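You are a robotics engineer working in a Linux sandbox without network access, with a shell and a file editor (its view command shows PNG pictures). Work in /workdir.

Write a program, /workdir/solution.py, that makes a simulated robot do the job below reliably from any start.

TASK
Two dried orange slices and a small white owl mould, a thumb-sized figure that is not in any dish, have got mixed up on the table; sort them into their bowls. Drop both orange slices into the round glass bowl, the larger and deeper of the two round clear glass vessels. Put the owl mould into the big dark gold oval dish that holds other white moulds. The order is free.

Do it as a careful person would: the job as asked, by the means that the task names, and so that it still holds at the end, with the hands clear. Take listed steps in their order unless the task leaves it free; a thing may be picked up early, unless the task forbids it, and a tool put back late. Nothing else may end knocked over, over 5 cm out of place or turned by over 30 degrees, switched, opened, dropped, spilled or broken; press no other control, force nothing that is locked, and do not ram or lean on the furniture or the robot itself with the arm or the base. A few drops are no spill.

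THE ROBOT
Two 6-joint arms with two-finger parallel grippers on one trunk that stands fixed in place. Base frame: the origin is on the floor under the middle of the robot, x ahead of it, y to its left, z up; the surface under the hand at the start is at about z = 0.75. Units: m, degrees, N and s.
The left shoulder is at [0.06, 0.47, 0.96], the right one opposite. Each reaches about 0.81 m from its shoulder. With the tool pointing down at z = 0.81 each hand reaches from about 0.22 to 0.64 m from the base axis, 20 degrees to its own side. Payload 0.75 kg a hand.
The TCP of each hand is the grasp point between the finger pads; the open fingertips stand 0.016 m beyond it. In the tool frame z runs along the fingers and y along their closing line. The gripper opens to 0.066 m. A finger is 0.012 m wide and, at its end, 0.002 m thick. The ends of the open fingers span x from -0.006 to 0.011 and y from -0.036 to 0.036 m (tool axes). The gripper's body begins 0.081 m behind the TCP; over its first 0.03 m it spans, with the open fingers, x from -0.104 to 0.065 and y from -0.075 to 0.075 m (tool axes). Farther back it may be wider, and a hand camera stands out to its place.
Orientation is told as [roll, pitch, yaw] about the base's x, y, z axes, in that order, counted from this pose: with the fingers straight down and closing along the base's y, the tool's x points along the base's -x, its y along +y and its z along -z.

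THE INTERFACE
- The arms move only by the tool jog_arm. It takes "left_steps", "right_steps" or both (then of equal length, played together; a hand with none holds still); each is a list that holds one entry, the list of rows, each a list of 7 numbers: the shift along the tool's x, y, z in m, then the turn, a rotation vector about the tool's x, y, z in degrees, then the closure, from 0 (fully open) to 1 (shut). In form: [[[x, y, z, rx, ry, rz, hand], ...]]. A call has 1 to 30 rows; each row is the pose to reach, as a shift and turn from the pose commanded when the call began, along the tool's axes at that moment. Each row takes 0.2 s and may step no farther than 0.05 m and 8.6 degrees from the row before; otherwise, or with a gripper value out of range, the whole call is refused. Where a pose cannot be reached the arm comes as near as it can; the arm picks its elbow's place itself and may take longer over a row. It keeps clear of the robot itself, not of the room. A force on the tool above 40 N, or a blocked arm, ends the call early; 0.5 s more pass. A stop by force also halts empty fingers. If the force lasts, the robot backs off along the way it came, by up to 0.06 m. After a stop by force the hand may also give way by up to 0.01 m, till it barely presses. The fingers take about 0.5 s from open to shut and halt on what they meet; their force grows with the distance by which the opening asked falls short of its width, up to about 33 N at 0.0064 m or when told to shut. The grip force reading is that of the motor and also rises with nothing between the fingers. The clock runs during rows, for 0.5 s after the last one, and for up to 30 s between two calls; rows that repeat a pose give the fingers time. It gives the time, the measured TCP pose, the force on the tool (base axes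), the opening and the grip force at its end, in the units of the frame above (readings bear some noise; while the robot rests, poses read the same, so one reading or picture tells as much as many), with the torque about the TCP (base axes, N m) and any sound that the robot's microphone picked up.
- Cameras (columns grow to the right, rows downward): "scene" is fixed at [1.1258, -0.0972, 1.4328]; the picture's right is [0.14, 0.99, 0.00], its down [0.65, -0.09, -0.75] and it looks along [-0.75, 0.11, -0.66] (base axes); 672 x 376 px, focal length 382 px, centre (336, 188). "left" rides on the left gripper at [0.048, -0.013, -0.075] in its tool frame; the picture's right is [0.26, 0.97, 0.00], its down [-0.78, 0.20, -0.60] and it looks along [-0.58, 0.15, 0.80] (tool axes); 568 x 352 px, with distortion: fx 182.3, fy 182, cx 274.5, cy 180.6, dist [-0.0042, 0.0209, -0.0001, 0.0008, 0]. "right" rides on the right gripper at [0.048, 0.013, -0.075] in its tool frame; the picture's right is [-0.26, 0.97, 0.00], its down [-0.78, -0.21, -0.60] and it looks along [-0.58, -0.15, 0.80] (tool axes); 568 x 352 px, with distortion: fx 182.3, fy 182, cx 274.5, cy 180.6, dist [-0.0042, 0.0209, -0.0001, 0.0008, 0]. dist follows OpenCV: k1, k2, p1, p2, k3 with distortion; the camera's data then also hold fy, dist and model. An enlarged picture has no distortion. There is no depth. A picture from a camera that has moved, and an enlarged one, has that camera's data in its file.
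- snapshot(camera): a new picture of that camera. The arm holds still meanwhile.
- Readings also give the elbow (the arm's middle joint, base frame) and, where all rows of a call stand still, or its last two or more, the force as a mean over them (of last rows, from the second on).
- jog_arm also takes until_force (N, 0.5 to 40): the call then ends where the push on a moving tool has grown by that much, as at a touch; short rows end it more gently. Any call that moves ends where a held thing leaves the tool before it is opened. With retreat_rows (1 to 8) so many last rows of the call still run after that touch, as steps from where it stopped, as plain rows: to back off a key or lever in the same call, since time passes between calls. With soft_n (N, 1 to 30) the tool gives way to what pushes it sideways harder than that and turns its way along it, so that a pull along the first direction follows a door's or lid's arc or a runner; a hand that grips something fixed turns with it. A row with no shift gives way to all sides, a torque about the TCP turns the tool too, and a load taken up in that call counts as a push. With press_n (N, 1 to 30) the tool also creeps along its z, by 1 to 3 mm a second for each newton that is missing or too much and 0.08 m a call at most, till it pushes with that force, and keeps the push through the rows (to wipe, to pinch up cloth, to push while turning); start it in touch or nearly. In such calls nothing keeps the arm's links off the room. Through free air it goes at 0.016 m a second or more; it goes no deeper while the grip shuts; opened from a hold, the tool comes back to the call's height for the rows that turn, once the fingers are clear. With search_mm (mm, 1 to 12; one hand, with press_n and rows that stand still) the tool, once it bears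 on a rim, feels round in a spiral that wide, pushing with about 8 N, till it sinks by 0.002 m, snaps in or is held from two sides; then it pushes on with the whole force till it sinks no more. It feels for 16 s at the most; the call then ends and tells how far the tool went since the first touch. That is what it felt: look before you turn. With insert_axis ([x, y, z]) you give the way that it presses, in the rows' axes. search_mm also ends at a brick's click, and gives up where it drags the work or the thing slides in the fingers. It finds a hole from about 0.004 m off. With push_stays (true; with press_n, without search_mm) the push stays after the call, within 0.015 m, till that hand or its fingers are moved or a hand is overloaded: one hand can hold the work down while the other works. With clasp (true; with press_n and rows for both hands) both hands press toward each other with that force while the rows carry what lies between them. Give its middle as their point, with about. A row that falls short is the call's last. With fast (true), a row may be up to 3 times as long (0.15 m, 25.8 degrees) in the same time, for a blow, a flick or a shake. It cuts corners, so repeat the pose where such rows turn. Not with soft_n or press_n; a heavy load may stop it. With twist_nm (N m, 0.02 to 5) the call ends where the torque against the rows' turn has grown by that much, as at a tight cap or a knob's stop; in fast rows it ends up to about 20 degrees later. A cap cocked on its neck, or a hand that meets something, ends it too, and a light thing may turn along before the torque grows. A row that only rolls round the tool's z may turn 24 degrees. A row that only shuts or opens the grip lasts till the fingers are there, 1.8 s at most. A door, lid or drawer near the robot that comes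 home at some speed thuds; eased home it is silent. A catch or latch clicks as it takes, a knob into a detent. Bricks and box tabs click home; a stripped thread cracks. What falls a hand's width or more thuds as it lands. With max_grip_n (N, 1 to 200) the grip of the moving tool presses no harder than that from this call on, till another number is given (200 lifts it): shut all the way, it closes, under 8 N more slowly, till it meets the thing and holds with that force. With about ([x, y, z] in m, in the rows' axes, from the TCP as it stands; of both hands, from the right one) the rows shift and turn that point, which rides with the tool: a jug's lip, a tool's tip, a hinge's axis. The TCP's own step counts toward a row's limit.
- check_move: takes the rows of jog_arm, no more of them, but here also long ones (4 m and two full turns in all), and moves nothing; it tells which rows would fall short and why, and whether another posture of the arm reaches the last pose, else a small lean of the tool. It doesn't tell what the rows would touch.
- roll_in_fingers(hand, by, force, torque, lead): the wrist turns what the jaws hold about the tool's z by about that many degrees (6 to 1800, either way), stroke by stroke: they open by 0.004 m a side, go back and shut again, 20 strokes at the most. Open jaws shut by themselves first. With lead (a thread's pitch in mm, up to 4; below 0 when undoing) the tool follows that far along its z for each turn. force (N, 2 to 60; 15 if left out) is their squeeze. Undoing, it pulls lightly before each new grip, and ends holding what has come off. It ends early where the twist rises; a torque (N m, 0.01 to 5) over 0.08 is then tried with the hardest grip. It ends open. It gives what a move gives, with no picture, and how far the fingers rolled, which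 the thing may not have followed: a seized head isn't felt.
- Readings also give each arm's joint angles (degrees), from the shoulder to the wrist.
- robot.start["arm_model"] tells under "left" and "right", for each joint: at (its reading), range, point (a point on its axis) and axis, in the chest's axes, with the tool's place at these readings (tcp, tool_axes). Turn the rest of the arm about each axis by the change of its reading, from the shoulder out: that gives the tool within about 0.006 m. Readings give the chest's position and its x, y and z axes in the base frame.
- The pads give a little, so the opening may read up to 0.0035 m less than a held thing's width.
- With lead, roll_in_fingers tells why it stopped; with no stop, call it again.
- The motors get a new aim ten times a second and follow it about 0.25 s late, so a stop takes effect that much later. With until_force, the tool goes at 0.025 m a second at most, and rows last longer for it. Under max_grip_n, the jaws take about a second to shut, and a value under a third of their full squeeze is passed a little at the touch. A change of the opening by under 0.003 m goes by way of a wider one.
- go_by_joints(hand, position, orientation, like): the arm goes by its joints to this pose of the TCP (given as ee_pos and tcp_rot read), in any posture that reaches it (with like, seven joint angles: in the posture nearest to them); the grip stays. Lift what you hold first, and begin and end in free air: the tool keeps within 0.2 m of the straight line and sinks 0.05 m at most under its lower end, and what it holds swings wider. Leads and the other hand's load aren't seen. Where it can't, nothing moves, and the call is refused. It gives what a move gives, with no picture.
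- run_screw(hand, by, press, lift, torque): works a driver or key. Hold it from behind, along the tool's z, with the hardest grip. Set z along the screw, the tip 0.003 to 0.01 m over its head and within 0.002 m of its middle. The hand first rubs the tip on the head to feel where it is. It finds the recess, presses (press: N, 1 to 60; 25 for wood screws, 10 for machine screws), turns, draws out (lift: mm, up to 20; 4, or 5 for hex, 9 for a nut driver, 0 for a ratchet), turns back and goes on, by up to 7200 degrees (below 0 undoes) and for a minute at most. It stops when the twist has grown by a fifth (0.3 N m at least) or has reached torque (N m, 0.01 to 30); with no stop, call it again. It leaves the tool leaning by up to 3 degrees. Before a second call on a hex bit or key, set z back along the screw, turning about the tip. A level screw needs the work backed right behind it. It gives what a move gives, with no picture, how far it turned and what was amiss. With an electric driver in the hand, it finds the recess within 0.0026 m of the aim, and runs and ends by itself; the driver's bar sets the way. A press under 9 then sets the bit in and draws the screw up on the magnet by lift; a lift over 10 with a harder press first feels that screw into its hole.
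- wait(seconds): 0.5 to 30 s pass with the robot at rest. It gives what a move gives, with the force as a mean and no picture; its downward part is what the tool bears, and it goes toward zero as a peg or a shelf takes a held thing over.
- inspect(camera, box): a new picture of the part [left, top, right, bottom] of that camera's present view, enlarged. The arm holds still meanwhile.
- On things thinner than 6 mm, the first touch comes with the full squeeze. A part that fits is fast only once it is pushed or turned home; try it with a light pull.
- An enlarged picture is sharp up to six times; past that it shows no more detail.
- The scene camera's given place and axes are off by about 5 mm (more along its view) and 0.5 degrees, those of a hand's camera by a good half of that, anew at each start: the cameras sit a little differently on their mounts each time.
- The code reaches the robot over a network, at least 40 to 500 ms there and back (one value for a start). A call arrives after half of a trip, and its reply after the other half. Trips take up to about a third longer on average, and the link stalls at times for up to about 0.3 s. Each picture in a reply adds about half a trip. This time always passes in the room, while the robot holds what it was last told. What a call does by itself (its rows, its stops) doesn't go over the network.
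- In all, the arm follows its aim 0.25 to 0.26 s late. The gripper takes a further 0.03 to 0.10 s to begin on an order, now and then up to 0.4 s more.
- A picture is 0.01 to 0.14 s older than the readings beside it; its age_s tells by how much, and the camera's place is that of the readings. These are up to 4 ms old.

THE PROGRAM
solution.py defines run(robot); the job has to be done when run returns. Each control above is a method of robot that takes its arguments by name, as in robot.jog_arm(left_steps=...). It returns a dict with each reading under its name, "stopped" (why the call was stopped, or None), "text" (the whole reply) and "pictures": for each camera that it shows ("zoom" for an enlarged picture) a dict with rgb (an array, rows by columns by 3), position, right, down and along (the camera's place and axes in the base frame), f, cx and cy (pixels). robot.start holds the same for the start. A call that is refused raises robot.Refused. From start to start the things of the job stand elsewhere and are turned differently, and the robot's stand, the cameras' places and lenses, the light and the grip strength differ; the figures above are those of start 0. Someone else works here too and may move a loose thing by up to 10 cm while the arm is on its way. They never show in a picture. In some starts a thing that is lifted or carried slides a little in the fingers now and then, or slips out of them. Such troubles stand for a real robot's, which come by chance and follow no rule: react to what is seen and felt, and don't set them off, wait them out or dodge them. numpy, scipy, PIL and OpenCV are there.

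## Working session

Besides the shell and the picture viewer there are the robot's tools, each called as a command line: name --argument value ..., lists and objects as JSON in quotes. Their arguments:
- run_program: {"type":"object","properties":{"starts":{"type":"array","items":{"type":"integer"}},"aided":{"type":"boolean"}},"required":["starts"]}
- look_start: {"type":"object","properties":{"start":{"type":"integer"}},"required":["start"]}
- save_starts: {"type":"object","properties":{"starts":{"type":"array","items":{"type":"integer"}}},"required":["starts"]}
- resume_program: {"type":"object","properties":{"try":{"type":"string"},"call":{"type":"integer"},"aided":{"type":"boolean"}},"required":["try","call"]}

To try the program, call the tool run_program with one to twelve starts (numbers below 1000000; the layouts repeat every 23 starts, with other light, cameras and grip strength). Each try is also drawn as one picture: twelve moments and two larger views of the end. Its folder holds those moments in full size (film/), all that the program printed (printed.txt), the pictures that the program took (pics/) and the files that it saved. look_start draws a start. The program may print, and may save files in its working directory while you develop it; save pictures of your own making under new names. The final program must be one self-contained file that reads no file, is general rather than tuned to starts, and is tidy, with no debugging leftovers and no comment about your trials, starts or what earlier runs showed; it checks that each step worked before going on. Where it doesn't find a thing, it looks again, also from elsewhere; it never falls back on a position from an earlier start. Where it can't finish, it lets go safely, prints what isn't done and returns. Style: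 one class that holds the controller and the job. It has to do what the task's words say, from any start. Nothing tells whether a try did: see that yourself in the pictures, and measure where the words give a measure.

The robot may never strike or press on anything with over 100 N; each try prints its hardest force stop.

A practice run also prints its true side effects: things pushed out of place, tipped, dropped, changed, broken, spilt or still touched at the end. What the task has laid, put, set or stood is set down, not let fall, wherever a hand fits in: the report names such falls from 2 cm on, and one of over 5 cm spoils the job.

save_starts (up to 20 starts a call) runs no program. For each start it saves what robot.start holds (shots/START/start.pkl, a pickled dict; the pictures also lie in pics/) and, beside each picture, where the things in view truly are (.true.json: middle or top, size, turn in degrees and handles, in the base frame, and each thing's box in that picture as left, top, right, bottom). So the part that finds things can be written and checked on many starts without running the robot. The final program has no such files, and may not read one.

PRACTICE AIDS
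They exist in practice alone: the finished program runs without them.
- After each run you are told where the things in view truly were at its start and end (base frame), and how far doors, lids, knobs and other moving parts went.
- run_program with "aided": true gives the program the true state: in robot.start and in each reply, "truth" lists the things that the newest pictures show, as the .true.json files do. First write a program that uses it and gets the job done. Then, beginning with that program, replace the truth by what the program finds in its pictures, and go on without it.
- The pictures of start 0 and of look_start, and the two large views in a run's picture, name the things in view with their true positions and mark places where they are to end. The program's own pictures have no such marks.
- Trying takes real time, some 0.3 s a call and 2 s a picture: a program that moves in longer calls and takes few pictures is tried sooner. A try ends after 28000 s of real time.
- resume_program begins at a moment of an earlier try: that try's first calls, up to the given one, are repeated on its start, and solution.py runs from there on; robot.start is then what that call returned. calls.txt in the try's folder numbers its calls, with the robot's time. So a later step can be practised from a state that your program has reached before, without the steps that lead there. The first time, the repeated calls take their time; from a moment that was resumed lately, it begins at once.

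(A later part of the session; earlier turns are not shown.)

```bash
        near = np.linalg.norm(places[:, None] - [other.shoulder[:2], self.arms[hand].shoulder[:2]], axis=2).max(1) < 0.61
        return self.stance_at(hand, thing, self.free_places(places[near & (look_up(litter, ROOM, places) < 0.9)], 24), [lean])

    def plan(self, thing):
        """The hand, the grasp and the end of the way for a thing: its vessel, or the other hand's reach."""
        self.draw_room(without=thing)
        headings = np.degrees(thing.yaw) + np.array([-8, 0, 8, 172, 180, 188]) if thing.kind == "lying owl" else None
        plans = []
        for hand in SIDE:
            drop = self.plan_drop(hand) if thing.kind == "slice" else None
            for lean in LEANS:
                grasp = self.stance_at(hand, thing, thing.xy, [lean], headings=headings)
                if np.isfinite(grasp.cost):
                    end = drop or self.plan_dish(hand, thing, lean)
                    plans.append(Record(hand=hand, grasp=grasp, end=end, relay=False, cost=grasp.cost + end.cost))
        if min([plan.cost for plan in plans], default=0) > 8:
            for plan in list(plans):
                end = self.plan_relay(plan.hand, thing, plan.grasp.lean)
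                plans.append(altered(plan, end=end, relay=True, cost=plan.grasp.cost + end.cost + 5))
        plans = [plan for plan in plans if np.isfinite(plan.cost)]
        if not plans:
            raise Setback(f"no hand can take the {thing.kind} to its place")
        return min(plans, key=lambda plan: plan.cost)

    # ------------------------------------------------------------ the steps

    def approach(self, thing):
        """Hover over a thing with open fingers, following it if it has been moved; give the plan."""
        for _ in range(5):
            plan = self.plan(thing)
            hand, pos, rot = plan.hand, plan.grasp.pos, plan.grasp.rot
            other = next(name for name in SIDE if name != hand)
            self.tuck(other, aside=np.linalg.norm(thing.xy - [0.14, 0.25 * SIDE[other]]) < 0.3)
            self.arms[hand].closure = 1 - GRASPS[thing.kind].opening / FULL_OPENING
            self.draw_room()
            self.travel(hand, pos - 0.14 * rot[:, 2], rot)
            if self.spot(hand, thing, 0.12, 0.008) > 0.007:
                continue
            hover = 0.045 if thing.kind == "slice" else 0.06
            self.travel(hand, self.grasp_places(thing.kind, thing.xy, rot)[0] + hover * UP, rot)
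            if self.spot(hand, thing, 0.12, 0.003) < 0.007:
                return plan
        raise Setback(f"the {thing.kind} does not stay in its place")

    def pick(self, thing, hand, rot):
        arm, grasp = self.arms[hand], GRASPS[thing.kind]
        pos = self.grasp_places(thing.kind, thing.xy, rot)[0]
        if thing.kind == "slice":
            self.settle(hand, pos + 0.028 * UP, rot)
            self.settle(hand, pos + 0.014 * UP, rot)
            if self.spot(hand, thing, 0.012, 0.003) > 0.008:
                raise Setback("the slice has been moved")
            pos = self.grasp_places(thing.kind, thing.xy, rot)[0]
            if self.touch_down(hand, pos, rot, 0.008) > pos[2] + 0.008:
                raise Setback("the fingers stand on something")
        else:
            for above in (0.048, 0.022, 0.0):
                self.settle(hand, pos + above * UP, rot)
        self.grip(hand, 0.0, grasp.force)
        pos, rot = self.pose(hand)
        body = np.concatenate([tier * [1, 1, top] for tier in thing.body for top in (0, 1)])
        arm.load = Record(thing=thing, points=(placed(body, thing.xy, thing.yaw) - pos) @ rot)
        self.loose.remove(thing)
        self.draw_room()
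        self.check_hold(hand)
        self.glide(hand, [(pos + 0.025 * UP, rot)], pace=0.01)
        self.check_hold(hand)

    def check_hold(self, hand):
        thing = self.arms[hand].load.thing
        low, high = GRASPS[thing.kind].widths
        if not low < self.opening(hand) < high:
            raise Setback(f"the {thing.kind} is not between the fingers")

    def let_go(self, hand):
        """Open a little and draw the hand straight up."""
        self.grip(hand, min(self.opening(hand) + 0.014, FULL_OPENING))
        self.arms[hand].load = None
        pos, rot = self.pose(hand)
        self.glide(hand, [(pos + 0.07 * UP, rot)], pace=0.015)

    def set_down(self, hand, stance):
        self.settle(hand, stance.pos + 0.035 * UP, stance.rot, 0.003)
        self.check_hold(hand)
        self.touch_down(hand, stance.pos, stance.rot, 0.018)
        self.check_hold(hand)
        self.let_go(hand)

    def drop_into_bowl(self, hand):
        bowl = self.known["bowl"]
        for _ in range(5):
            self.draw_room()
            stance = self.plan_drop(hand)
            if not np.isfinite(stance.cost):
                raise Setback("the bowl is out of this hand's reach")
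            rot = stance.rot
            self.travel(hand, stance.pos - 0.08 * rot[:, 2], rot)
            self.check_hold(hand)
            if self.spot(hand, bowl, 0.12, 0.008) > 0.012:
                continue
            self.settle(hand, self.grasp_places("slice", bowl.xy, rot, TABLE + RIM + 0.035)[0], rot, 0.003)
            if self.spot(hand, bowl, 0.12, 0.003) > 0.008:
                continue
            for above in (0.018, 0.004):
                self.settle(hand, self.grasp_places("slice", bowl.xy, rot, TABLE + RIM + above)[0], rot)
            self.check_hold(hand)
            self.let_go(hand)
            self.slices_dropped += 1
            return
        raise Setback("the bowl does not stay in its place")

    def put_into_dish(self, hand, plan):
        stance, dish = plan.end, self.known["dish"]
        self.travel(hand, stance.pos + 0.06 * UP, stance.rot)
        self.check_hold(hand)
        self.look(hand, 0.008)
        self.set_down(hand, stance)
        self.owl_set_down = True

    def sort(self, thing):
        plan = self.approach(thing)
        self.pick(thing, plan.hand, plan.grasp.rot)
        if plan.relay:
            self.travel(plan.hand, plan.end.pos + 0.045 * UP, plan.end.rot)
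            self.look(plan.hand, 0.008)
            self.set_down(plan.hand, plan.end)
        elif thing.kind == "slice":
            self.drop_into_bowl(plan.hand)
        else:
            self.put_into_dish(plan.hand, plan)

    def recover(self):
        for hand, arm in self.arms.items():
            if arm.load or self.pose(hand)[0][2] < 0.9:
                self.let_go(hand)

    def run(self):
        thorough = True
        for _ in range(9):
            self.take_stock(thorough)
            if not self.loose:
                break
            try:
                self.sort(self.loose[0])
                thorough = False
            except Setback as setback:
                print("Trying again:", setback)
                self.recover()
                thorough = False
        for hand in SIDE:
            self.tuck(hand)


def run(robot):
    Sorter(robot).run()
E
python3 - <<'E'
p='/workdir/src/d_room.py'; s=open(p).read()
a=s.index('def best_stance'); b=s.index('def between')
s=s[:a]+'''def best_stance(arm, room, spots_for, points, leans, headings=None, penalty=None):
    """The reachable stance that leaves the hand most room; spots_for gives the TCP's choices for its axes."""
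    best, spots = Record(cost=np.inf), spots_for(DOWN)
    if not len(spots):
        return best
    ahead = bearing(arm, spots.mean(0))
    turns = np.arange(-90, 91, 7.5) if headings is None else (headings - ahead + 180) % 360 - 180
    for lean, away in product(leans, turns[np.abs(turns) <= 100]):
        rot = tool_axes(ahead + away, lean)
        spots = spots_for(rot)
        far = np.maximum(stretch(arm, spots, rot), stretch(arm, spots + 0.045 * UP, rot))
        spots, far = spots[far < REACH], far[far < REACH]
        if len(spots):
            gaps = clearance(room, spots[:, None] + points @ rot.T)
            costs = (10 * np.exp(-gaps / 0.006) + (lean / 30) ** 2 + 0.5 * (away / 90) ** 2
                     + 20 * np.maximum(far - 0.55, 0) + (penalty(spots, rot) if penalty else 0))
            k = costs.argmin()
            if costs[k] < best.cost:
                best = Record(cost=costs[k], pos=spots[k], rot=rot, lean=lean, away=away, gap=gaps[k])
    return best


'''+s[b:]
open(p,'w').write(s)
E
cat > dev/plans.py <<'E'
exec(open('/workdir/dev/load.py').read()); exec(open('/workdir/src/e_job.py').read())
N={'dried orange slice':'slice','owl mould':'owl','round glass bowl':'bowl','oval dish':'dish','tealight glass':'tealight glass','square glass':'square glass','paper cup':'cup','fragrance bottle':'bottle','taper candle':'candle'}
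def st(x): return f'lean {x.lean} away {x.away:.0f} gap {x.gap*1000:.0f} c {x.cost:.1f}'
for s in map(int,sys.argv[1:]):
    start=pickle.load(open(f'/workdir/shots/{s}/start.pkl','rb')); J=Sorter(Record(start=start)); J.litter=np.zeros(ROOM.shape,np.float32)
    for t in truth(s):
        if t['name'] not in N or (t['name']=='paper cup' and t['centre'][0]>0.7): continue
        k=N[t['name']]; r=Record(kind=k,xy=np.array(t['centre'][:2]),yaw=np.radians(t['yaw']),score=1,body=SHAPES[k].body)
        if k in('slice','owl'):
            if all(distance(r,o)>0.01 for o in J.loose): J.loose.append(r)
        else: J.known[k]=r
    v=make_view(start['pictures']['scene']); d=J.known['dish']; d.body=d.body+mould_tiers(v,d)
    J.loose.sort(key=lambda t:t.kind)
    for th in list(J.loose):
        t0=time.time()
        try: p=J.plan(th); print(s,th.kind,th.xy,p.hand,'RELAY' if p.relay else '','|',st(p.grasp),'|',st(p.end),p.end.pos[:2],f'{time.time()-t0:.1f}s')
        except Setback as e: print(s,th.kind,th.xy,e)
        J.loose.remove(th)
E
python3 dev/plans.py $(seq 0 22)
```

```text
0 owl [0.305 0.016] left  | lean 24 away -15 gap 22 c 0.9 | lean 24 away -8 gap 9 c 3.2 [0.639 0.186] 0.6s
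0 slice [0.385 0.033] right  | lean 24 away -45 gap 22 c 1.0 | lean 0 away 0 gap 22 c 0.3 [ 0.523 -0.226] 0.2s
0 slice [ 0.334 -0.043] right  | lean 0 away 0 gap 22 c 0.3 | lean 0 away 0 gap 22 c 0.3 [ 0.523 -0.226] 0.2s
1 owl [0.32  0.044] left  | lean 0 away 0 gap 22 c 0.3 | lean 0 away 60 gap 6 c 3.9 [0.537 0.279] 0.7s
1 slice [ 0.461 -0.041] right  | lean 12 away -30 gap 22 c 0.5 | lean 18 away 0 gap 22 c 0.8 [ 0.608 -0.21 ] 0.2s
1 slice [ 0.385 -0.028] right  | lean 0 away 0 gap 22 c 0.3 | lean 18 away 0 gap 22 c 0.8 [ 0.608 -0.21 ] 0.2s
2 owl [0.244 0.052] left  | lean 18 away -82 gap 22 c 1.0 | lean 18 away 8 gap 12 c 2.2 [0.589 0.128] 0.7s
2 slice [ 0.246 -0.074] right  | lean -10 away -15 gap 12 c 1.5 | lean 0 away 0 gap 22 c 0.3 [ 0.458 -0.274] 0.2s
2 slice [ 0.249 -0.145] right  | lean -10 away -60 gap 16 c 1.0 | lean 0 away 0 gap 22 c 0.3 [ 0.458 -0.274] 0.2s
3 owl [0.368 0.112] left  | lean 18 away 0 gap 22 c 0.6 | lean 18 away 0 gap 16 c 1.6 [0.647 0.22 ] 0.5s
3 slice [ 0.313 -0.047] right  | lean 0 away 0 gap 22 c 0.3 | lean 0 away 0 gap 22 c 0.3 [ 0.345 -0.172] 0.2s
3 slice [0.331 0.024] right  | lean 6 away 0 gap 22 c 0.3 | lean 0 away 0 gap 22 c 0.3 [ 0.345 -0.172] 0.2s
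4 owl [0.221 0.149] left  | lean 0 away 60 gap 12 c 1.6 | lean 0 away 0 gap 16 c 1.0 [0.547 0.186] 0.7s
4 slice [0.292 0.024] right  | lean 12 away -68 gap 16 c 1.1 | lean 0 away 0 gap 22 c 0.3 [ 0.276 -0.228] 0.2s
4 slice [ 0.23  -0.133] right  | lean 6 away 90 gap 3 c 6.6 | lean 0 away 0 gap 22 c 0.3 [ 0.276 -0.228] 0.3s
5 owl [0.261 0.166] left  | lean 12 away -60 gap 22 c 0.6 | lean 12 away -15 gap 12 c 1.5 [0.597 0.236] 0.6s
5 slice [0.324 0.087] right  | lean 18 away -45 gap 22 c 1.2 | lean 0 away 0 gap 22 c 0.3 [ 0.297 -0.165] 0.2s
5 slice [ 0.282 -0.072] right  | lean 0 away 30 gap 16 c 0.8 | lean 0 away 0 gap 22 c 0.3 [ 0.297 -0.165] 0.2s
6 owl [0.401 0.205] left  | lean 18 away 0 gap 22 c 0.6 | lean 18 away 0 gap 12 c 2.1 [0.639 0.228] 0.7s
6 slice [0.323 0.07 ] right  | lean 12 away 0 gap 22 c 0.6 | lean 0 away 0 gap 22 c 0.3 [ 0.404 -0.178] 0.3s
6 slice [ 0.307 -0.075] right  | lean 0 away 0 gap 22 c 0.3 | lean 0 away 0 gap 22 c 0.3 [ 0.404 -0.178] 0.2s
7 owl [0.397 0.167] left  | lean 24 away 0 gap 22 c 0.9 | lean 24 away 15 gap 6 c 4.8 [0.671 0.252] 0.4s
7 slice [0.303 0.203] left  | lean 0 away 0 gap 22 c 0.3 | lean 35 away 0 gap 22 c 2.2 [ 0.339 -0.155] 0.2s
7 slice [ 0.299 -0.048] right  | lean -10 away 15 gap 22 c 0.4 | lean 0 away 0 gap 22 c 0.3 [ 0.342 -0.161] 0.2s
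8 owl [0.517 0.24 ] left  | lean 35 away -22 gap 22 c 1.6 | lean 35 away -15 gap 9 c 4.2 [0.705 0.228] 0.3s
8 slice [0.457 0.184] left RELAY | lean 12 away 0 gap 22 c 0.4 | lean 12 away 45 gap 22 c 1.0 [ 0.428 -0.003] 0.4s
8 slice [ 0.359 -0.049] right  | lean -10 away 30 gap 22 c 0.4 | lean 0 away 0 gap 22 c 0.3 [ 0.408 -0.156] 0.2s
9 owl [0.405 0.134] left  | lean 30 away -30 gap 22 c 1.3 | lean 30 away -15 gap 16 c 2.2 [0.663 0.178] 0.6s
9 slice [0.403 0.07 ] right  | lean 35 away -45 gap 16 c 2.4 | lean 0 away 0 gap 22 c 0.3 [ 0.523 -0.234] 0.3s
9 slice [ 0.342 -0.21 ] right  | lean 0 away 0 gap 22 c 0.3 | lean 0 away 0 gap 22 c 0.3 [ 0.523 -0.234] 0.3s
10 owl [0.337 0.134] left  | lean 24 away 0 gap 22 c 0.9 | lean 24 away 0 gap 9 c 3.3 [0.639 0.178] 0.7s
10 slice [0.332 0.029] right  | lean 6 away 0 gap 22 c 0.3 | lean 0 away 0 gap 22 c 0.3 [ 0.388 -0.332] 0.2s
10 slice [ 0.337 -0.149] right  | lean 0 away 0 gap 22 c 0.3 | lean 0 away 0 gap 22 c 0.3 [ 0.388 -0.332] 0.2s
11 owl [0.409 0.164] left  | lean 12 away 0 gap 16 c 0.9 | lean 12 away 8 gap 16 c 1.4 [0.589 0.154] 0.5s
11 slice [0.264 0.022] right  | lean 12 away 82 gap 22 c 0.8 | lean 0 away 0 gap 22 c 0.3 [ 0.324 -0.204] 0.2s
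11 slice [ 0.268 -0.095] right  | lean -10 away 0 gap 16 c 0.8 | lean 0 away 0 gap 22 c 0.3 [ 0.324 -0.204] 0.2s
12 owl [0.372 0.032] left  | lean 30 away 45 gap 22 c 1.4 | lean 30 away -15 gap 16 c 2.2 [0.663 0.178] 0.6s
12 slice [ 0.31  -0.062] right  | lean 0 away 0 gap 22 c 0.3 | lean 0 away 0 gap 22 c 0.3 [ 0.406 -0.317] 0.2s
12 slice [0.308 0.015] right  | lean 0 away 0 gap 22 c 0.3 | lean 0 away 0 gap 22 c 0.3 [ 0.406 -0.317] 0.2s
13 owl [0.313 0.146] left  | lean 12 away 0 gap 22 c 0.4 | lean 12 away 0 gap 16 c 1.4 [0.605 0.186] 0.5s
13 slice [ 0.279 -0.002] right  | lean 0 away 22 gap 22 c 0.3 | lean 0 away 0 gap 22 c 0.3 [ 0.399 -0.229] 0.2s
13 slice [ 0.257 -0.117] right  | lean -10 away -15 gap 16 c 0.8 | lean 0 away 0 gap 22 c 0.3 [ 0.399 -0.229] 0.2s
14 owl [0.313 0.076] left  | lean 18 away 0 gap 22 c 0.6 | lean 18 away 0 gap 16 c 1.1 [0.597 0.178] 0.6s
14 slice [ 0.263 -0.055] right  | lean -10 away -8 gap 16 c 0.8 | lean 0 away 0 gap 22 c 0.3 [ 0.423 -0.208] 0.2s
14 slice [ 0.279 -0.149] right  | lean 0 away 30 gap 22 c 0.3 | lean 0 away 0 gap 22 c 0.3 [ 0.423 -0.208] 0.2s
15 owl [0.296 0.051] left  | lean 30 away -22 gap 22 c 1.3 | lean 30 away 8 gap 12 c 2.8 [0.655 0.162] 0.6s
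15 slice [ 0.313 -0.02 ] right  | lean 0 away 0 gap 22 c 0.3 | lean 0 away 0 gap 22 c 0.3 [ 0.51  -0.234] 0.2s
15 slice [ 0.344 -0.203] right  | lean 0 away 0 gap 22 c 0.3 | lean 0 away 0 gap 22 c 0.3 [ 0.51  -0.234] 0.2s
16 owl [0.348 0.136] left  | lean 24 away -8 gap 22 c 0.9 | lean 24 away 0 gap 9 c 3.3 [0.639 0.178] 0.4s
16 slice [0.355 0.068] right  | lean 18 away 0 gap 22 c 0.6 | lean 0 away 0 gap 22 c 0.3 [ 0.447 -0.228] 0.2s
16 slice [ 0.33  -0.034] right  | lean 0 away 0 gap 22 c 0.3 | lean 0 away 0 gap 22 c 0.3 [ 0.447 -0.228] 0.2s
17 owl [0.293 0.059] left  | lean 24 away -22 gap 22 c 0.9 | lean 24 away 8 gap 9 c 3.3 [0.639 0.178] 0.5s
17 slice [ 0.296 -0.033] right  | lean 0 away 8 gap 22 c 0.3 | lean 0 away 0 gap 22 c 0.3 [ 0.447 -0.225] 0.2s
17 slice [ 0.332 -0.131] right  | lean 0 away 0 gap 22 c 0.3 | lean 0 away 0 gap 22 c 0.3 [ 0.447 -0.225] 0.2s
18 owl [0.359 0.151] left  | lean 24 away -45 gap 22 c 1.0 | lean 24 away -8 gap 9 c 3.2 [0.639 0.186] 0.4s
18 slice [0.353 0.098] right  | lean 24 away 0 gap 22 c 1.0 | lean 0 away 0 gap 22 c 0.3 [ 0.516 -0.22 ] 0.2s
18 slice [ 0.298 -0.002] right  | lean 0 away 0 gap 22 c 0.3 | lean 0 away 0 gap 22 c 0.3 [ 0.516 -0.22 ] 0.2s
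19 owl [0.317 0.121] left  | lean 18 away 0 gap 22 c 0.6 | lean 18 away -8 gap 6 c 4.0 [0.597 0.202] 0.4s
19 slice [ 0.278 -0.035] right  | lean -10 away 22 gap 22 c 0.4 | lean 0 away 0 gap 22 c 0.3 [ 0.311 -0.212] 0.2s
19 slice [ 0.247 -0.097] right  | lean -10 away -8 gap 12 c 1.5 | lean 0 away 0 gap 22 c 0.3 [ 0.311 -0.212] 0.2s
20 owl [0.213 0.147] left  | lean 30 away -90 gap 9 c 3.7 | lean 30 away 0 gap 9 c 3.2 [0.613 0.194] 0.5s
20 slice [0.342 0.105] right  | lean 24 away -22 gap 22 c 1.2 | lean 0 away 0 gap 22 c 0.3 [ 0.409 -0.223] 0.2s
20 slice [ 0.247 -0.177] right  | lean 12 away 82 gap 16 c 1.3 | lean 0 away 0 gap 22 c 0.3 [ 0.409 -0.223] 0.2s
21 owl [0.394 0.147] left  | lean 24 away 0 gap 22 c 0.9 | lean 24 away 0 gap 9 c 3.3 [0.647 0.186] 0.4s
21 slice [0.316 0.031] right  | lean 6 away 0 gap 22 c 0.3 | lean 0 away 0 gap 22 c 0.3 [ 0.499 -0.224] 0.2s
21 slice [ 0.336 -0.085] right  | lean 0 away 0 gap 22 c 0.3 | lean 0 away 0 gap 22 c 0.3 [ 0.499 -0.224] 0.2s
22 owl [0.328 0.084] left  | lean 24 away 0 gap 22 c 0.9 | lean 24 away -8 gap 6 c 4.6 [0.639 0.194] 0.5s
22 slice [0.331 0.01 ] right  | lean 6 away 0 gap 22 c 0.3 | lean 0 away 0 gap 22 c 0.3 [ 0.362 -0.218] 0.2s
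22 slice [ 0.307 -0.081] right  | lean 0 away 0 gap 22 c 0.3 | lean 0 away 0 gap 22 c 0.3 [ 0.362 -0.218] 0.2s
```

```bash
cd /workdir && wc -l src/* && cat src/a_head.py src/b_geo.py
```

```text
   21 src/a_head.py
  206 src/b_geo.py
  162 src/c_find.py
  163 src/d_room.py
  475 src/e_job.py
 1027 total
"""Sort two dried orange slices into the round glass bowl and the owl mould into the oval dish.

The scene camera gives a map of the table.  Every hand picture is matched to that
map, which tells where the hand truly is, and the views together give the things
and the heights around them.  Each grasp and release is planned against those
heights, corrected by a close look, and checked before the next step.
"""
from itertools import product
from types import SimpleNamespace as Record

import cv2
import numpy as np
from scipy.optimize import least_squares
from scipy.spatial.transform import Rotation

TABLE = 0.751
AREA = (0.12, 0.88, -0.56, 0.52)  # mapped part of the table: x from, x to, y from, y to
SIDE = {"left": 1, "right": -1}
DOWN = np.diag([-1.0, 1.0, -1.0])  # tool axes with the fingers straight down
UP = np.array([0.0, 0.0, 1.0])
FULL_OPENING = 0.066


# ---------------------------------------------------------------- views and maps

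def turn(rotvec):
    return cv2.Rodrigues(np.asarray(rotvec, float))[0]


def turn_vector(rot):
    return Rotation.from_matrix(rot).as_rotvec()


def make_view(picture):
    """A picture without distortion, with its camera and a mask of usable pixels."""
    axes = np.stack([picture["right"], picture["down"], picture["along"]], 1)
    lens = np.array([[picture["f"], 0, picture["cx"] - 0.5], [0, picture["f"], picture["cy"] - 0.5], [0, 0, 1]])
    return Record(rgb=picture["rgb"], mask=np.ones(picture["rgb"].shape[:2], np.uint8), lens=lens,
                  pos=np.array(picture["position"], float), rot=Rotation.from_matrix(axes).as_matrix())


def altered(record, **fields):
    return Record(**{**vars(record), **fields})


def join_tiles(tiles):
    """One large view from enlarged parts of the same camera's picture."""
    f = tiles[0].lens[0, 0]
    corners = np.concatenate([(np.array([[0, 0], t.mask.shape[::-1]]) - t.lens[:2, 2]) * f / t.lens[0, 0]
                              for t in tiles])
    low, size = corners.min(0), tuple(np.ptp(corners, axis=0).astype(int))
    lens = np.array([[f, 0, -low[0]], [0, f, -low[1]], [0, 0, 1]])
    total, weight = np.zeros((size[1], size[0], 3), np.float32), np.zeros(size[::-1], np.float32)
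    for tile in tiles:
        warp = lens @ np.linalg.inv(tile.lens)
        blend = cv2.distanceTransform(np.pad(tile.mask[1:-1, 1:-1], 1), cv2.DIST_L2, 3)
        blend = cv2.warpPerspective(blend, warp, size)
        total += cv2.warpPerspective(tile.rgb, warp, size, borderMode=cv2.BORDER_REPLICATE) * blend[..., None]
        weight += blend
    rgb = (total / np.maximum(weight, 1e-6)[..., None]).astype(np.uint8)
    return altered(tiles[0], rgb=rgb, mask=(weight > 0).astype(np.uint8), lens=lens)


def project(view, points):
    local = (np.asarray(points) - view.pos) @ view.rot
    return local[..., :2] / np.maximum(local[..., 2:], 1e-3) * view.lens[0, 0] + view.lens[:2, 2]


def on_plane(origin, rays, z):
    return origin + rays * ((z - origin[2]) / rays[..., 2:])


def make_grid(area, step):
    """Cells over a part of the table: rows run along x, columns along y."""
    return Record(origin=np.array([area[0], area[2]]), step=step,
                  shape=(round((area[1] - area[0]) / step) + 1, round((area[3] - area[2]) / step) + 1))


def cell_places(grid):
    return np.moveaxis(np.indices(grid.shape), 0, -1) * grid.step + grid.origin


def look_up(image, grid, points):
    cells = np.rint((np.asarray(points)[..., :2] - grid.origin) / grid.step).astype(int)
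    return image[np.clip(cells[..., 0], 0, grid.shape[0] - 1), np.clip(cells[..., 1], 0, grid.shape[1] - 1)]


def plane_warp(view, grid, z):
    """The homography from (column, row) of a level grid to the view's pixels."""
    place = np.array([[0, grid.step, grid.origin[0]], [grid.step, 0, grid.origin[1]], [0, 0, z]])
    return view.lens @ view.rot.T @ (place - np.outer(view.pos, [0, 0, 1]))


def from_above(view, grid, z, image=None):
    """The view laid onto a level grid, and where that is valid."""
    warp, size = plane_warp(view, grid, z), grid.shape[::-1]
    image = view.rgb if image is None else image
    flat = cv2.warpPerspective(image, warp, size, flags=cv2.INTER_LINEAR | cv2.WARP_INVERSE_MAP)
    seen = cv2.warpPerspective(view.mask, warp, size, flags=cv2.INTER_NEAREST | cv2.WARP_INVERSE_MAP) > 0
    rows, columns = np.ogrid[:grid.shape[0], :grid.shape[1]]
    return flat, seen & (warp[2, 0] * columns + warp[2, 1] * rows + warp[2, 2] > 0)


def smoothed_for(view, step, image):
    """The image blurred just enough to be sampled at this step on the table."""
    pixels = step * view.lens[0, 0] / (1.2 * (view.pos[2] - TABLE))
    return cv2.GaussianBlur(image, (0, 0), 0.45 * pixels) if pixels > 1.3 else image


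def log_grey(view):
    return np.log(view.rgb.astype(np.float32).mean(2) + 12)


def masked_blur(image, seen, sigma):
    weight = seen.astype(np.float32)
    return cv2.GaussianBlur(image * weight, (0, 0), sigma) / (cv2.GaussianBlur(weight, (0, 0), sigma) + 1e-4)


def texture(view, grid, fine, coarse):
    """The pattern on the table as this view shows it, free of shading."""
    grey, seen = from_above(view, grid, TABLE, smoothed_for(view, grid.step, log_grey(view)))
    band = masked_blur(grey, seen, fine / grid.step) - masked_blur(grey, seen, coarse / grid.step)
    return np.tanh(band / 0.1) * seen, seen


def finger_corners(opening):
    """Corner points of the two fingers in tool axes."""
    sections = [(0.016, 0.006, 0.003), (-0.040, 0.028, 0.029), (-0.081, 0.028, 0.029)]
    return [np.array([[sx * half, sy * (opening / 2 + out), z] for z, half, thick in sections
                      for sx in (-1, 1) for out in (0, thick)]) for sy in (-1, 1)]


def hide(view, points, margin):
    """Mask out what the convex body with these corners covers."""
    hull = cv2.convexHull(np.clip(project(view, points), -9000, 9000).astype(np.int32))
    cv2.fillConvexPoly(view.mask, hull, 0)
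    cv2.polylines(view.mask, [hull], True, 0, max(1, int(2 * margin * view.lens[0, 0])))


# ---------------------------------------------------------------- where the cameras truly are

MAP = make_grid(AREA, 0.001)


def shifted(view, change, pivot):
    """The view moved by change[:3] and turned by change[3:] about a point."""
    rot = turn(change[3:])
    return altered(view, pos=pivot + change[:3] + rot @ (view.pos - pivot), rot=rot @ view.rot)


def match_patches(view, chart, search):
    """Pairs of table points: where the view puts a patch, and where the map has it."""
    pattern, seen = texture(view, MAP, 0.0012, 0.008)
    height = view.pos[2] - TABLE
    half = int(np.clip(90 * height, 12, 24))
    whole = cv2.erode(seen.astype(np.uint8), np.ones((2 * half + 1,) * 2, np.uint8), borderValue=0) > 0
    whole &= chart.seen & (np.linalg.norm(chart.places - view.pos[:2], axis=2) < 1.3 * height + 0.02)
    edge, stride = half + search, max(8, int(np.sqrt(whole.sum() / 220)))
    pairs = []
    for i, j in np.argwhere(whole[edge:-edge:stride, edge:-edge:stride]) * stride + edge:
        patch = pattern[i - half:i + half + 1, j - half:j + half + 1]
        fit = cv2.matchTemplate(chart.pattern[i - edge:i + edge + 1, j - edge:j + edge + 1], patch,
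                                cv2.TM_CCOEFF_NORMED)
        _, best, _, (b, a) = cv2.minMaxLoc(fit)
        if best > 0.45 and 0 < min(a, b) and max(a, b) < 2 * search:
            before, after = fit[[a - 1, a], [b, b - 1]], fit[[a + 1, a], [b, b + 1]]
            peak = np.array([a, b]) + (after - before) / (2 * (2 * best - before - after) + 1e-6)
            here = chart.places[i, j]
            pairs.append([[*here, TABLE], [*(here + (peak - search) * MAP.step), TABLE]])
    return np.array(pairs).reshape(-1, 2, 3)


def make_chart(scene):
    pattern, seen = texture(scene, MAP, 0.0012, 0.008)
    return Record(pattern=pattern, seen=seen, places=cell_places(MAP))


def register(view, tcp, chart, doubt):
    """The view with its true pose on the map, and the matches behind it; None if it does not match.

    The doubt is how far off the view may be expected to show the table."""
    spread = np.repeat([1.3 * doubt, 4 * doubt], 3)
    stages = (round(3000 * doubt), 0.0012 + doubt / 8), (round(2 + 400 * doubt), 0.001 + doubt / 30)
    change, fitted = np.zeros(6), view
    for search, tolerance in stages:
        pairs = match_patches(fitted, chart, search)
        if len(pairs) < 10:
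            return None
        flat = (pairs[..., :2] * 1000).astype(np.float32)
        _, good = cv2.findHomography(flat[:, 0].copy(), flat[:, 1].copy(), cv2.RANSAC, tolerance * 1000)
        if good is None or good.sum() < max(10, 0.25 * len(pairs)):
            return None
        pairs = pairs[good.ravel() > 0]
        rays, targets = (pairs[:, 0] - fitted.pos) @ fitted.rot, pairs[:, 1]

        def misfit(x):
            moved = shifted(view, x, tcp)
            slip = on_plane(moved.pos, rays @ moved.rot.T, TABLE) - targets
            return np.r_[slip[:, :2].ravel() / 0.001, x / spread]

        change = least_squares(misfit, change, x_scale=spread).x
        fitted = shifted(view, change, tcp)
    if np.abs(change / spread).max() > 4:
        return None
    return altered(fitted, rays=rays, targets=targets, change=change)


def adjust_scene(scene, sightings):
    """The scene view, corrected so that it agrees with the hands' views and readings.

    A sighting is (hand, view as read, TCP as read, view as registered)."""
    hands = list(SIDE)
    scene_rays = [(fitted.targets[::2] - scene.pos) @ scene.rot for *_, fitted in sightings]
    spread = np.r_[np.repeat([0.007, 0.008], 3), np.tile(np.repeat([0.006, 0.05], 3), 2),
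                   np.tile(np.repeat([0.0015, 0.008], 3), len(sightings))]

    def misfit(x):
        parts = x.reshape(-1, 6)
        camera, slips = shifted(scene, parts[0], scene.pos), [x / spread]
        for k, (hand, view, tcp, fitted) in enumerate(sightings):
            moved = shifted(view, parts[1 + hands.index(hand)] + parts[3 + k], tcp)
            slip = (on_plane(moved.pos, fitted.rays[::2] @ moved.rot.T, TABLE)
                    - on_plane(camera.pos, scene_rays[k] @ camera.rot.T, TABLE))
            slips.append(slip[:, :2].ravel() / 0.0008)
        return np.concatenate(slips)

    return shifted(scene, least_squares(misfit, np.zeros(len(spread)), x_scale=spread).x[:6], scene.pos)
```

```bash
cd /workdir && cat src/c_find.py
```

```text
# ---------------------------------------------------------------- finding things by their outlines

def ring(radius, z, other=None):
    """Points on a level circle or ellipse; radii and height in mm."""
    angles = np.linspace(0, 2 * np.pi, 40, endpoint=False)
    return np.stack([radius * np.cos(angles), (other or radius) * np.sin(angles), np.full(40, z)], 1) / 1000


def lathe(*profile):
    return np.concatenate([ring(radius, z) for radius, z in profile])


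def square(half, z):
    return np.array([[-half, -half, z], [half, -half, z], [half, half, z], [-half, half, z]]) / 1000


def tiers(*profile):
    return [ring(radius, z) for radius, z in profile]


def make_shape(outlines, body, sure, step=0.002, yaws=(0,)):
    """Outlines are (points, tone, +1 if the tone is stronger inside); the body is a list of level tiers,
    each drawn over the one before; a score of `sure` or more counts as found."""
    return Record(outlines=outlines, body=body, sure=sure, step=step, yaws=np.radians(yaws))


OWL = lathe((13.5, 0), (15.3, 12), (16, 23), (14.9, 36), (13, 46), (10.5, 48))
BELLY = lathe(*[(np.sqrt(45 ** 2 - (z - 38) ** 2), z) for z in range(0, 71, 7)])
DISH_FLOOR = ring(116, 0, 70)
SHAPES = {
    "slice": make_shape([(ring(17.3, 4), "green", 1), (ring(13.5, 4), "green", -1)], tiers((21, 4)), 0.44),
    "owl": make_shape([(OWL, "pale", 1)], tiers((15, 57)), 0.55),
    "lying owl": make_shape([(OWL[:, ::-1] + [-0.024, 0, 0.015], "pale", 1)], [ring(32, 30, 18)], 0.55,
                            0.003, range(0, 180, 20)),
    "bowl": make_shape([(ring(29.6, 72), "light", 1), (ring(31.7, 72), "light", -1), (BELLY, "pale", 1)],
                       tiers((46, 52), (43, 62), (38, 72)), 0.21, 0.0015),
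    "dish": make_shape([(np.r_[ring(128, 0, 83), ring(153.5, 38, 105.5)], "red", 1)],
                       [ring(155, 39, 107), ring(140, 28, 93), ring(127, 14, 80), DISH_FLOOR], 0.42,
                       0.006, range(0, 180, 15)),
    "tealight glass": make_shape([(ring(24, 27), "light", 1), (ring(27, 27), "light", -1)], tiers((31, 28)), 0.3),
    "square glass": make_shape([(square(26.7, 58), "light", 1), (square(30, 58), "light", -1)], [square(30, 59)],
                               0.25, 0.0025, range(0, 90, 15)),
    "cup": make_shape([(lathe((33, 0), (23, 89)), "pale", 1)], tiers((34, 22), (31, 45), (29, 67), (26, 90)), 0.5,
                      0.004),
    "bottle": make_shape([(lathe((10.5, 47), (10.5, 64)), "pale", 1)], tiers((13, 65)), 0.55),
    "candle": make_shape([(lathe((10.5, 136), (9, 290), (2, 303)), "olive", 1),
                          (lathe((44.5, 1), (44.5, 6)), "pale", 1)], tiers((47, 25), (20, 137), (14, 312)), 0.38, 0.003),
}
TONES = {"light": (1.0, 0.5, 0.0), "green": (0.0, 1.0, 0.0), "pale": (-0.6, 0.0, 1.0), "red": (1.5, -1.5, 0.0),
         "olive": (-2.0, 1.0, 0.0)}


def tone_image(view, tone, step):
    """A weighted sum of the log colours, smoothed for this step; not a number where the view is masked."""
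    image = np.log(view.rgb + np.float32([25, 15, 12])) @ np.float32(TONES[tone])
    return np.where(view.mask > 0, smoothed_for(view, step, image), np.float32(np.nan))


def placed(points, xy, yaw=0.0, z=TABLE):
    return points @ turn([0, 0, yaw]).T + [xy[0], xy[1], z]


def in_view(view, points, margin):
    depth = ((points - view.pos) @ view.rot[:, 2]).min()
    pixels, border = project(view, points), margin * view.lens[0, 0] / max(depth, 0.03)
    return depth > 0.01 and (pixels.max(0) > -border).all() and (pixels.min(0) - border < view.mask.shape[::-1]).all()


def outline_pixels(view, points, count):
    """Evenly spaced pixels on the outline of a convex body, and their inward normals."""
    hull = cv2.convexHull(project(view, points).astype(np.float32))[:, 0]
    hull = np.r_[hull, hull[:1]]
    length = np.r_[0, np.cumsum(np.linalg.norm(np.diff(hull, axis=0), axis=1))]
    marks = np.linspace(0, length[-1], count, endpoint=False)
    pixels = np.stack([np.interp(marks, length, axis) for axis in hull.T], 1)
    along = np.roll(pixels, -1, 0) - np.roll(pixels, 1, 0)
    return pixels, along[:, ::-1] * [-1, 1] / (np.linalg.norm(along, axis=1, keepdims=True) + 1e-9)


def outline_evidence(view, images, shape, xy, yaw, offsets, width, count):
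    """For each offset from xy: how well the view's edges follow the shape, and how much of it is in view."""
    votes = []
    for points, tone, sign in shape.outlines:
        points = placed(points, xy, yaw)
        middle = points.mean(0)
        depth, centre = (middle - view.pos) @ view.rot[:, 2], project(view, middle)
        if depth < 0.03:
            return np.zeros((2, len(offsets)))
        pixels, inward = outline_pixels(view, points, count)
        across = inward * max(0.8, width * view.lens[0, 0] / depth)
        places = (project(view, middle + offsets) - centre)[:, None] + np.r_[pixels + across, pixels - across]
        values = cv2.remap(images[tone], places.astype(np.float32), None, cv2.INTER_LINEAR, borderValue=np.nan)
        votes.append(np.tanh(sign * (values[:, :count] - values[:, count:]) / 0.25))
    votes = np.concatenate(votes, 1)
    return np.stack([np.nan_to_num(votes).mean(1), np.isfinite(votes).mean(1)])


def outline_scores(views, images, shape, xy, yaw, offsets, width, count):
    votes, seen = sum(outline_evidence(v, i, shape, xy, yaw, offsets, width, count) for v, i in zip(views, images))
    return votes / (seen + 0.3)


def lattice(steps):
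    return np.stack([*np.meshgrid(steps, steps, indexing="ij"), np.zeros((len(steps),) * 2)], -1).reshape(-1, 3)


def spaced(low, high, span):
    count = int(np.ceil((high - low) / span))
    return (low + high) / 2 + (np.arange(count) - (count - 1) / 2) * span


def around(xy, reach):
    return xy[0] - reach, xy[0] + reach, xy[1] - reach, xy[1] + reach


def find(views, kind, area, keep=3):
    """The places in the area that look most like this kind of thing, best first."""
    shape = SHAPES[kind]
    coarse, fine = ([{tone: tone_image(view, tone, step) for _, tone, _ in shape.outlines} for view in views]
                    for step in (1.3 * shape.step, 0.6 * shape.step))
    offsets, span = lattice((np.arange(16) - 7.5) * shape.step), 16 * shape.step
    seeds = []
    for xy in product(spaced(*area[:2], span), spaced(*area[2:], span)):
        near = [k for k, view in enumerate(views) if in_view(view, placed(shape.outlines[0][0], xy), span / 2)]
        for yaw in shape.yaws if near else ():
            scores = outline_scores([views[k] for k in near], [coarse[k] for k in near], shape, xy, yaw, offsets,
                                    0.9 * shape.step, 32)
            seeds.append((scores.max(), offsets[scores.argmax(), :2] + xy, yaw))
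    found = []
    for _, xy, yaw in sorted(seeds, key=lambda seed: -seed[0]):
        if len(found) == keep + 3:
            break
        if any(np.linalg.norm(xy - other.xy) < 0.4 * span for other in found):
            continue
        for scale in (0.5, 0.25):
            offsets = lattice(np.arange(-4, 5) * scale * shape.step)
            turns = np.linspace(-0.25, 0.25, 7) * scale if len(shape.yaws) > 1 else [0.0]
            scores = np.array([outline_scores(views, fine, shape, xy, yaw + extra, offsets, 0.55 * shape.step, 80)
                               for extra in turns])
            i, j = np.unravel_index(scores.argmax(), scores.shape)
            xy, yaw = xy + offsets[j, :2], yaw + turns[i]
        found.append(Record(kind=kind, xy=xy, yaw=yaw, score=scores.max(), body=shape.body))
    return distinct(found, 0.015)[:keep]


def distance(thing, other):
    return np.linalg.norm(thing.xy - other.xy)


def distinct(things, gap):
    """The things, best first, without those that lie close to a better one."""
    kept = []
    for thing in sorted(things, key=lambda thing: -thing.score):
        if all(distance(thing, other) > gap for other in kept):
            kept.append(thing)
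    return kept


def is_sure(thing):
    return thing.score >= SHAPES[thing.kind].sure
```

```bash
cd /workdir && cat src/d_room.py
```

```text
# ---------------------------------------------------------------- room for the hand

ROOM = make_grid((-0.1, 0.95, -0.7, 0.7), 0.002)
MARGINS = np.array([-8, -4, 0, 3, 6, 9, 12, 16, 22]) / 1000
PLATFORM = np.array([[-0.1, -0.62, 0.086], [0.175, -0.62, 0.086], [0.175, 0.62, 0.086], [-0.1, 0.62, 0.086]])


def disc(radius):
    return cv2.getStructuringElement(cv2.MORPH_ELLIPSE, (2 * round(radius / ROOM.step) + 1,) * 2)


def drawn(body, xy=(0, 0), yaw=0.0):
    """Heights over the table of a body of tiers."""
    heights = np.zeros(ROOM.shape, np.float32)
    for tier in body:
        cells = (placed(tier, xy, yaw)[:, :2] - ROOM.origin) / ROOM.step
        cv2.fillPoly(heights, [np.rint(16 * cells[:, ::-1]).astype(np.int32)], float(tier[0, 2]), shift=4)
    return heights


def lies_in(xy, outline, thing):
    return cv2.pointPolygonTest(np.float32(placed(outline, thing.xy, thing.yaw)[:, :2]), tuple(map(float, xy)), 0) > 0


def mould_tiers(view, dish):
    """Whatever looks pale on the dish's floor, taken to be as tall as a mould, in the dish's own frame."""
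    pale, seen = from_above(view, ROOM, TABLE + 0.003, tone_image(view, "pale", 0.003))
    floor, seen = drawn([DISH_FLOOR + UP], dish.xy, dish.yaw) > 0, seen & np.isfinite(pale)
    bare = np.percentile(pale[floor & seen], 25) if (floor & seen).any() else 0
    taken = cv2.morphologyEx((floor & (~seen | (pale > bare + 0.8))).astype(np.uint8), cv2.MORPH_OPEN, disc(0.004))
    outlines = [cells[:, 0, ::-1] * ROOM.step + ROOM.origin - dish.xy
                for cells in cv2.findContours(taken, cv2.RETR_EXTERNAL, cv2.CHAIN_APPROX_SIMPLE)[0]]
    return [np.c_[outline, np.full(len(outline), 0.045)] @ turn(dish.yaw * UP) for outline in outlines]


def litter_map(views):
    """How much each cell stands out from the table in all views, as sticks, wicks and pipettes do."""
    litter = np.full(ROOM.shape, np.nan, np.float32)
    for view in views:
        pale, seen = from_above(view, ROOM, TABLE + 0.004, tone_image(view, "pale", 0.005))
        seen &= np.isfinite(pale)
        pale = np.where(seen, pale, 0).astype(np.float32)
        ridges = cv2.morphologyEx(np.where(seen, pale, pale.max()), cv2.MORPH_TOPHAT, disc(0.012))
        litter = np.fmin(litter, np.where(seen, ridges, np.nan))
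    return cv2.dilate(np.clip(np.nan_to_num(litter) / 0.15 - 1.5, 0, 1).astype(np.float32), disc(0.006))


def make_room(heights):
    """For each margin, the level that the hand must stay above."""
    grown = [(cv2.dilate if margin >= 0 else cv2.erode)(heights, disc(abs(margin))) for margin in MARGINS]
    return np.stack([np.where(h > 0, TABLE + h + margin, 0) for h, margin in zip(grown, MARGINS)], -1)


def hand_points(opening):
    """Points on the outside of the fingers and the gripper's body, in tool axes."""
    points = []
    for z in np.arange(0.016, -0.075, -0.007):
        half, thick = np.interp(z, [-0.04, 0.016], [0.028, 0.007]), np.interp(z, [-0.04, 0.016], [0.029, 0.003])
        points += [[x, side * (opening / 2 + out), z] for side in (-1, 1)
                   for x, out in [(-half, 0), (half, 0), *((x, thick) for x in np.linspace(-half, half, 4))]]
    for x in np.linspace(-0.104, 0.068, 14):
        for y in np.linspace(-0.075, 0.075, 12):
            rim = abs(y) > 0.07 or not -0.1 < x < 0.06
            front = -0.072 if x > 0.025 and abs(y) < 0.04 else -0.081
            points += [[x, y, z] for z in ((front, -0.11, -0.14, -0.17) if rim else (front,))]
    return np.array(points)


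def clearance(room, points):
    """The widest margin that each set of points keeps."""
    kept = (points[..., 2:] > look_up(room, ROOM, points)).all(-2).sum(-1)
    return np.r_[-0.02, MARGINS][kept]


def tool_axes(heading, lean):
    """Fingers down, leaning toward a heading by so many degrees; the closing line stays level."""
    return Rotation.from_euler("yz", [-lean, heading], degrees=True).as_matrix() @ DOWN


# ---------------------------------------------------------------- the arm

JOINTS = [0, 1, 3, 4, 5, 6]
WRIST, REACH = 0.2, 0.58  # from the wrist to the TCP, and from the shoulder to the wrist
PLAY = np.radians([[-0.2, -2.1, -1.1, -0.2, -0.3, -0.3],  # how far a joint's aim leads it going down ...
                   [0.25, -0.1, 0.1, 0.15, 0.3, 0.25]])  # ... and going up in angle


def make_arm(start, hand):
    model, chest = start["arm_model"][hand], np.array(start["chest position"])
    axes = np.array(model["axis"])[JOINTS]
    return Record(at=np.radians(model["at"])[JOINTS], points=np.array(model["point"])[JOINTS] + chest,
                  axes=axes / np.linalg.norm(axes, axis=1, keepdims=True), tcp=np.array(model["tcp"]) + chest,
                  rot=Rotation.from_matrix(np.array(model["tool_axes"]).T).as_matrix(),
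                  shoulder=np.array(model["point"][1]) + chest, aim=None, lead=PLAY.copy(), closure=0.0,
                  error=np.zeros(6), load=None)


def forward(arm, angles):
    """The TCP's position and axes at these joint angles, and their Jacobian."""
    rot, shift, axes, points = np.eye(3), np.zeros(3), [], []
    for axis, point, angle in zip(arm.axes, arm.points, angles - arm.at):
        axes.append(rot @ axis)
        points.append(rot @ point + shift)
        step = turn(axis * angle)
        rot, shift = rot @ step, rot @ (point - step @ point) + shift
    pos = rot @ arm.tcp + shift
    return pos, rot @ arm.rot, np.r_[np.cross(axes, pos - np.array(points)).T, np.transpose(axes)]


def inverse(arm, pos, rot, angles):
    """The joint angles near the given ones that reach this pose."""
    for _ in range(40):
        now_pos, now_rot, jacobian = forward(arm, angles)
        error = np.r_[pos - now_pos, turn_vector(rot @ now_rot.T)]
        if np.abs(error).max() < 1e-5:
            break
        step = np.linalg.solve(jacobian.T @ jacobian + 1e-5 * np.eye(6), jacobian.T @ error)
        angles = angles + step * min(1, 0.2 / np.abs(step).max())
    return angles


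def stretch(arm, pos, rot):
    return np.linalg.norm(pos - WRIST * rot[:, 2] - arm.shoulder, axis=-1)


def within_reach(arm, pos, rot, reach=REACH + 0.008):
    """The position drawn level toward the shoulder as far as the arm needs it."""
    out = pos - WRIST * rot[:, 2] - arm.shoulder
    span = np.sqrt(max(reach ** 2 - out[2] ** 2, 0.01))
    return pos - np.append(out[:2], 0) * max(0, 1 - span / np.linalg.norm(out[:2]))


def bearing(arm, xy):
    return np.degrees(np.arctan2(*(np.asarray(xy)[:2] - arm.shoulder[:2])[::-1]))


def best_stance(arm, room, spots_for, points, leans, headings=None, penalty=None):
    """The reachable stance that leaves the hand most room; spots_for gives the TCP's choices for its axes."""
    best, spots = Record(cost=np.inf), spots_for(DOWN)
    if not len(spots):
        return best
    ahead = bearing(arm, spots.mean(0))
    turns = np.arange(-90, 91, 7.5) if headings is None else (headings - ahead + 180) % 360 - 180
    for lean, away in product(leans, turns[np.abs(turns) <= 100]):
        rot = tool_axes(ahead + away, lean)
        spots = spots_for(rot)
        far = np.maximum(stretch(arm, spots, rot), stretch(arm, spots + 0.045 * UP, rot))
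        spots, far = spots[far < REACH], far[far < REACH]
        if len(spots):
            gaps = clearance(room, spots[:, None] + points @ rot.T)
            costs = (10 * np.exp(-gaps / 0.006) + (lean / 30) ** 2 + 0.5 * (away / 90) ** 2
                     + 20 * np.maximum(far - 0.55, 0) + (penalty(spots, rot) if penalty else 0))
            k = costs.argmin()
            if costs[k] < best.cost:
                best = Record(cost=costs[k], pos=spots[k], rot=rot, lean=lean, away=away, gap=gaps[k])
    return best


def between(start, goal, share):
    """The pose that lies this share of the way from one pose to another."""
    return start[0] + share * (goal[0] - start[0]), turn(share * turn_vector(goal[1] @ start[1].T)) @ start[1]
```

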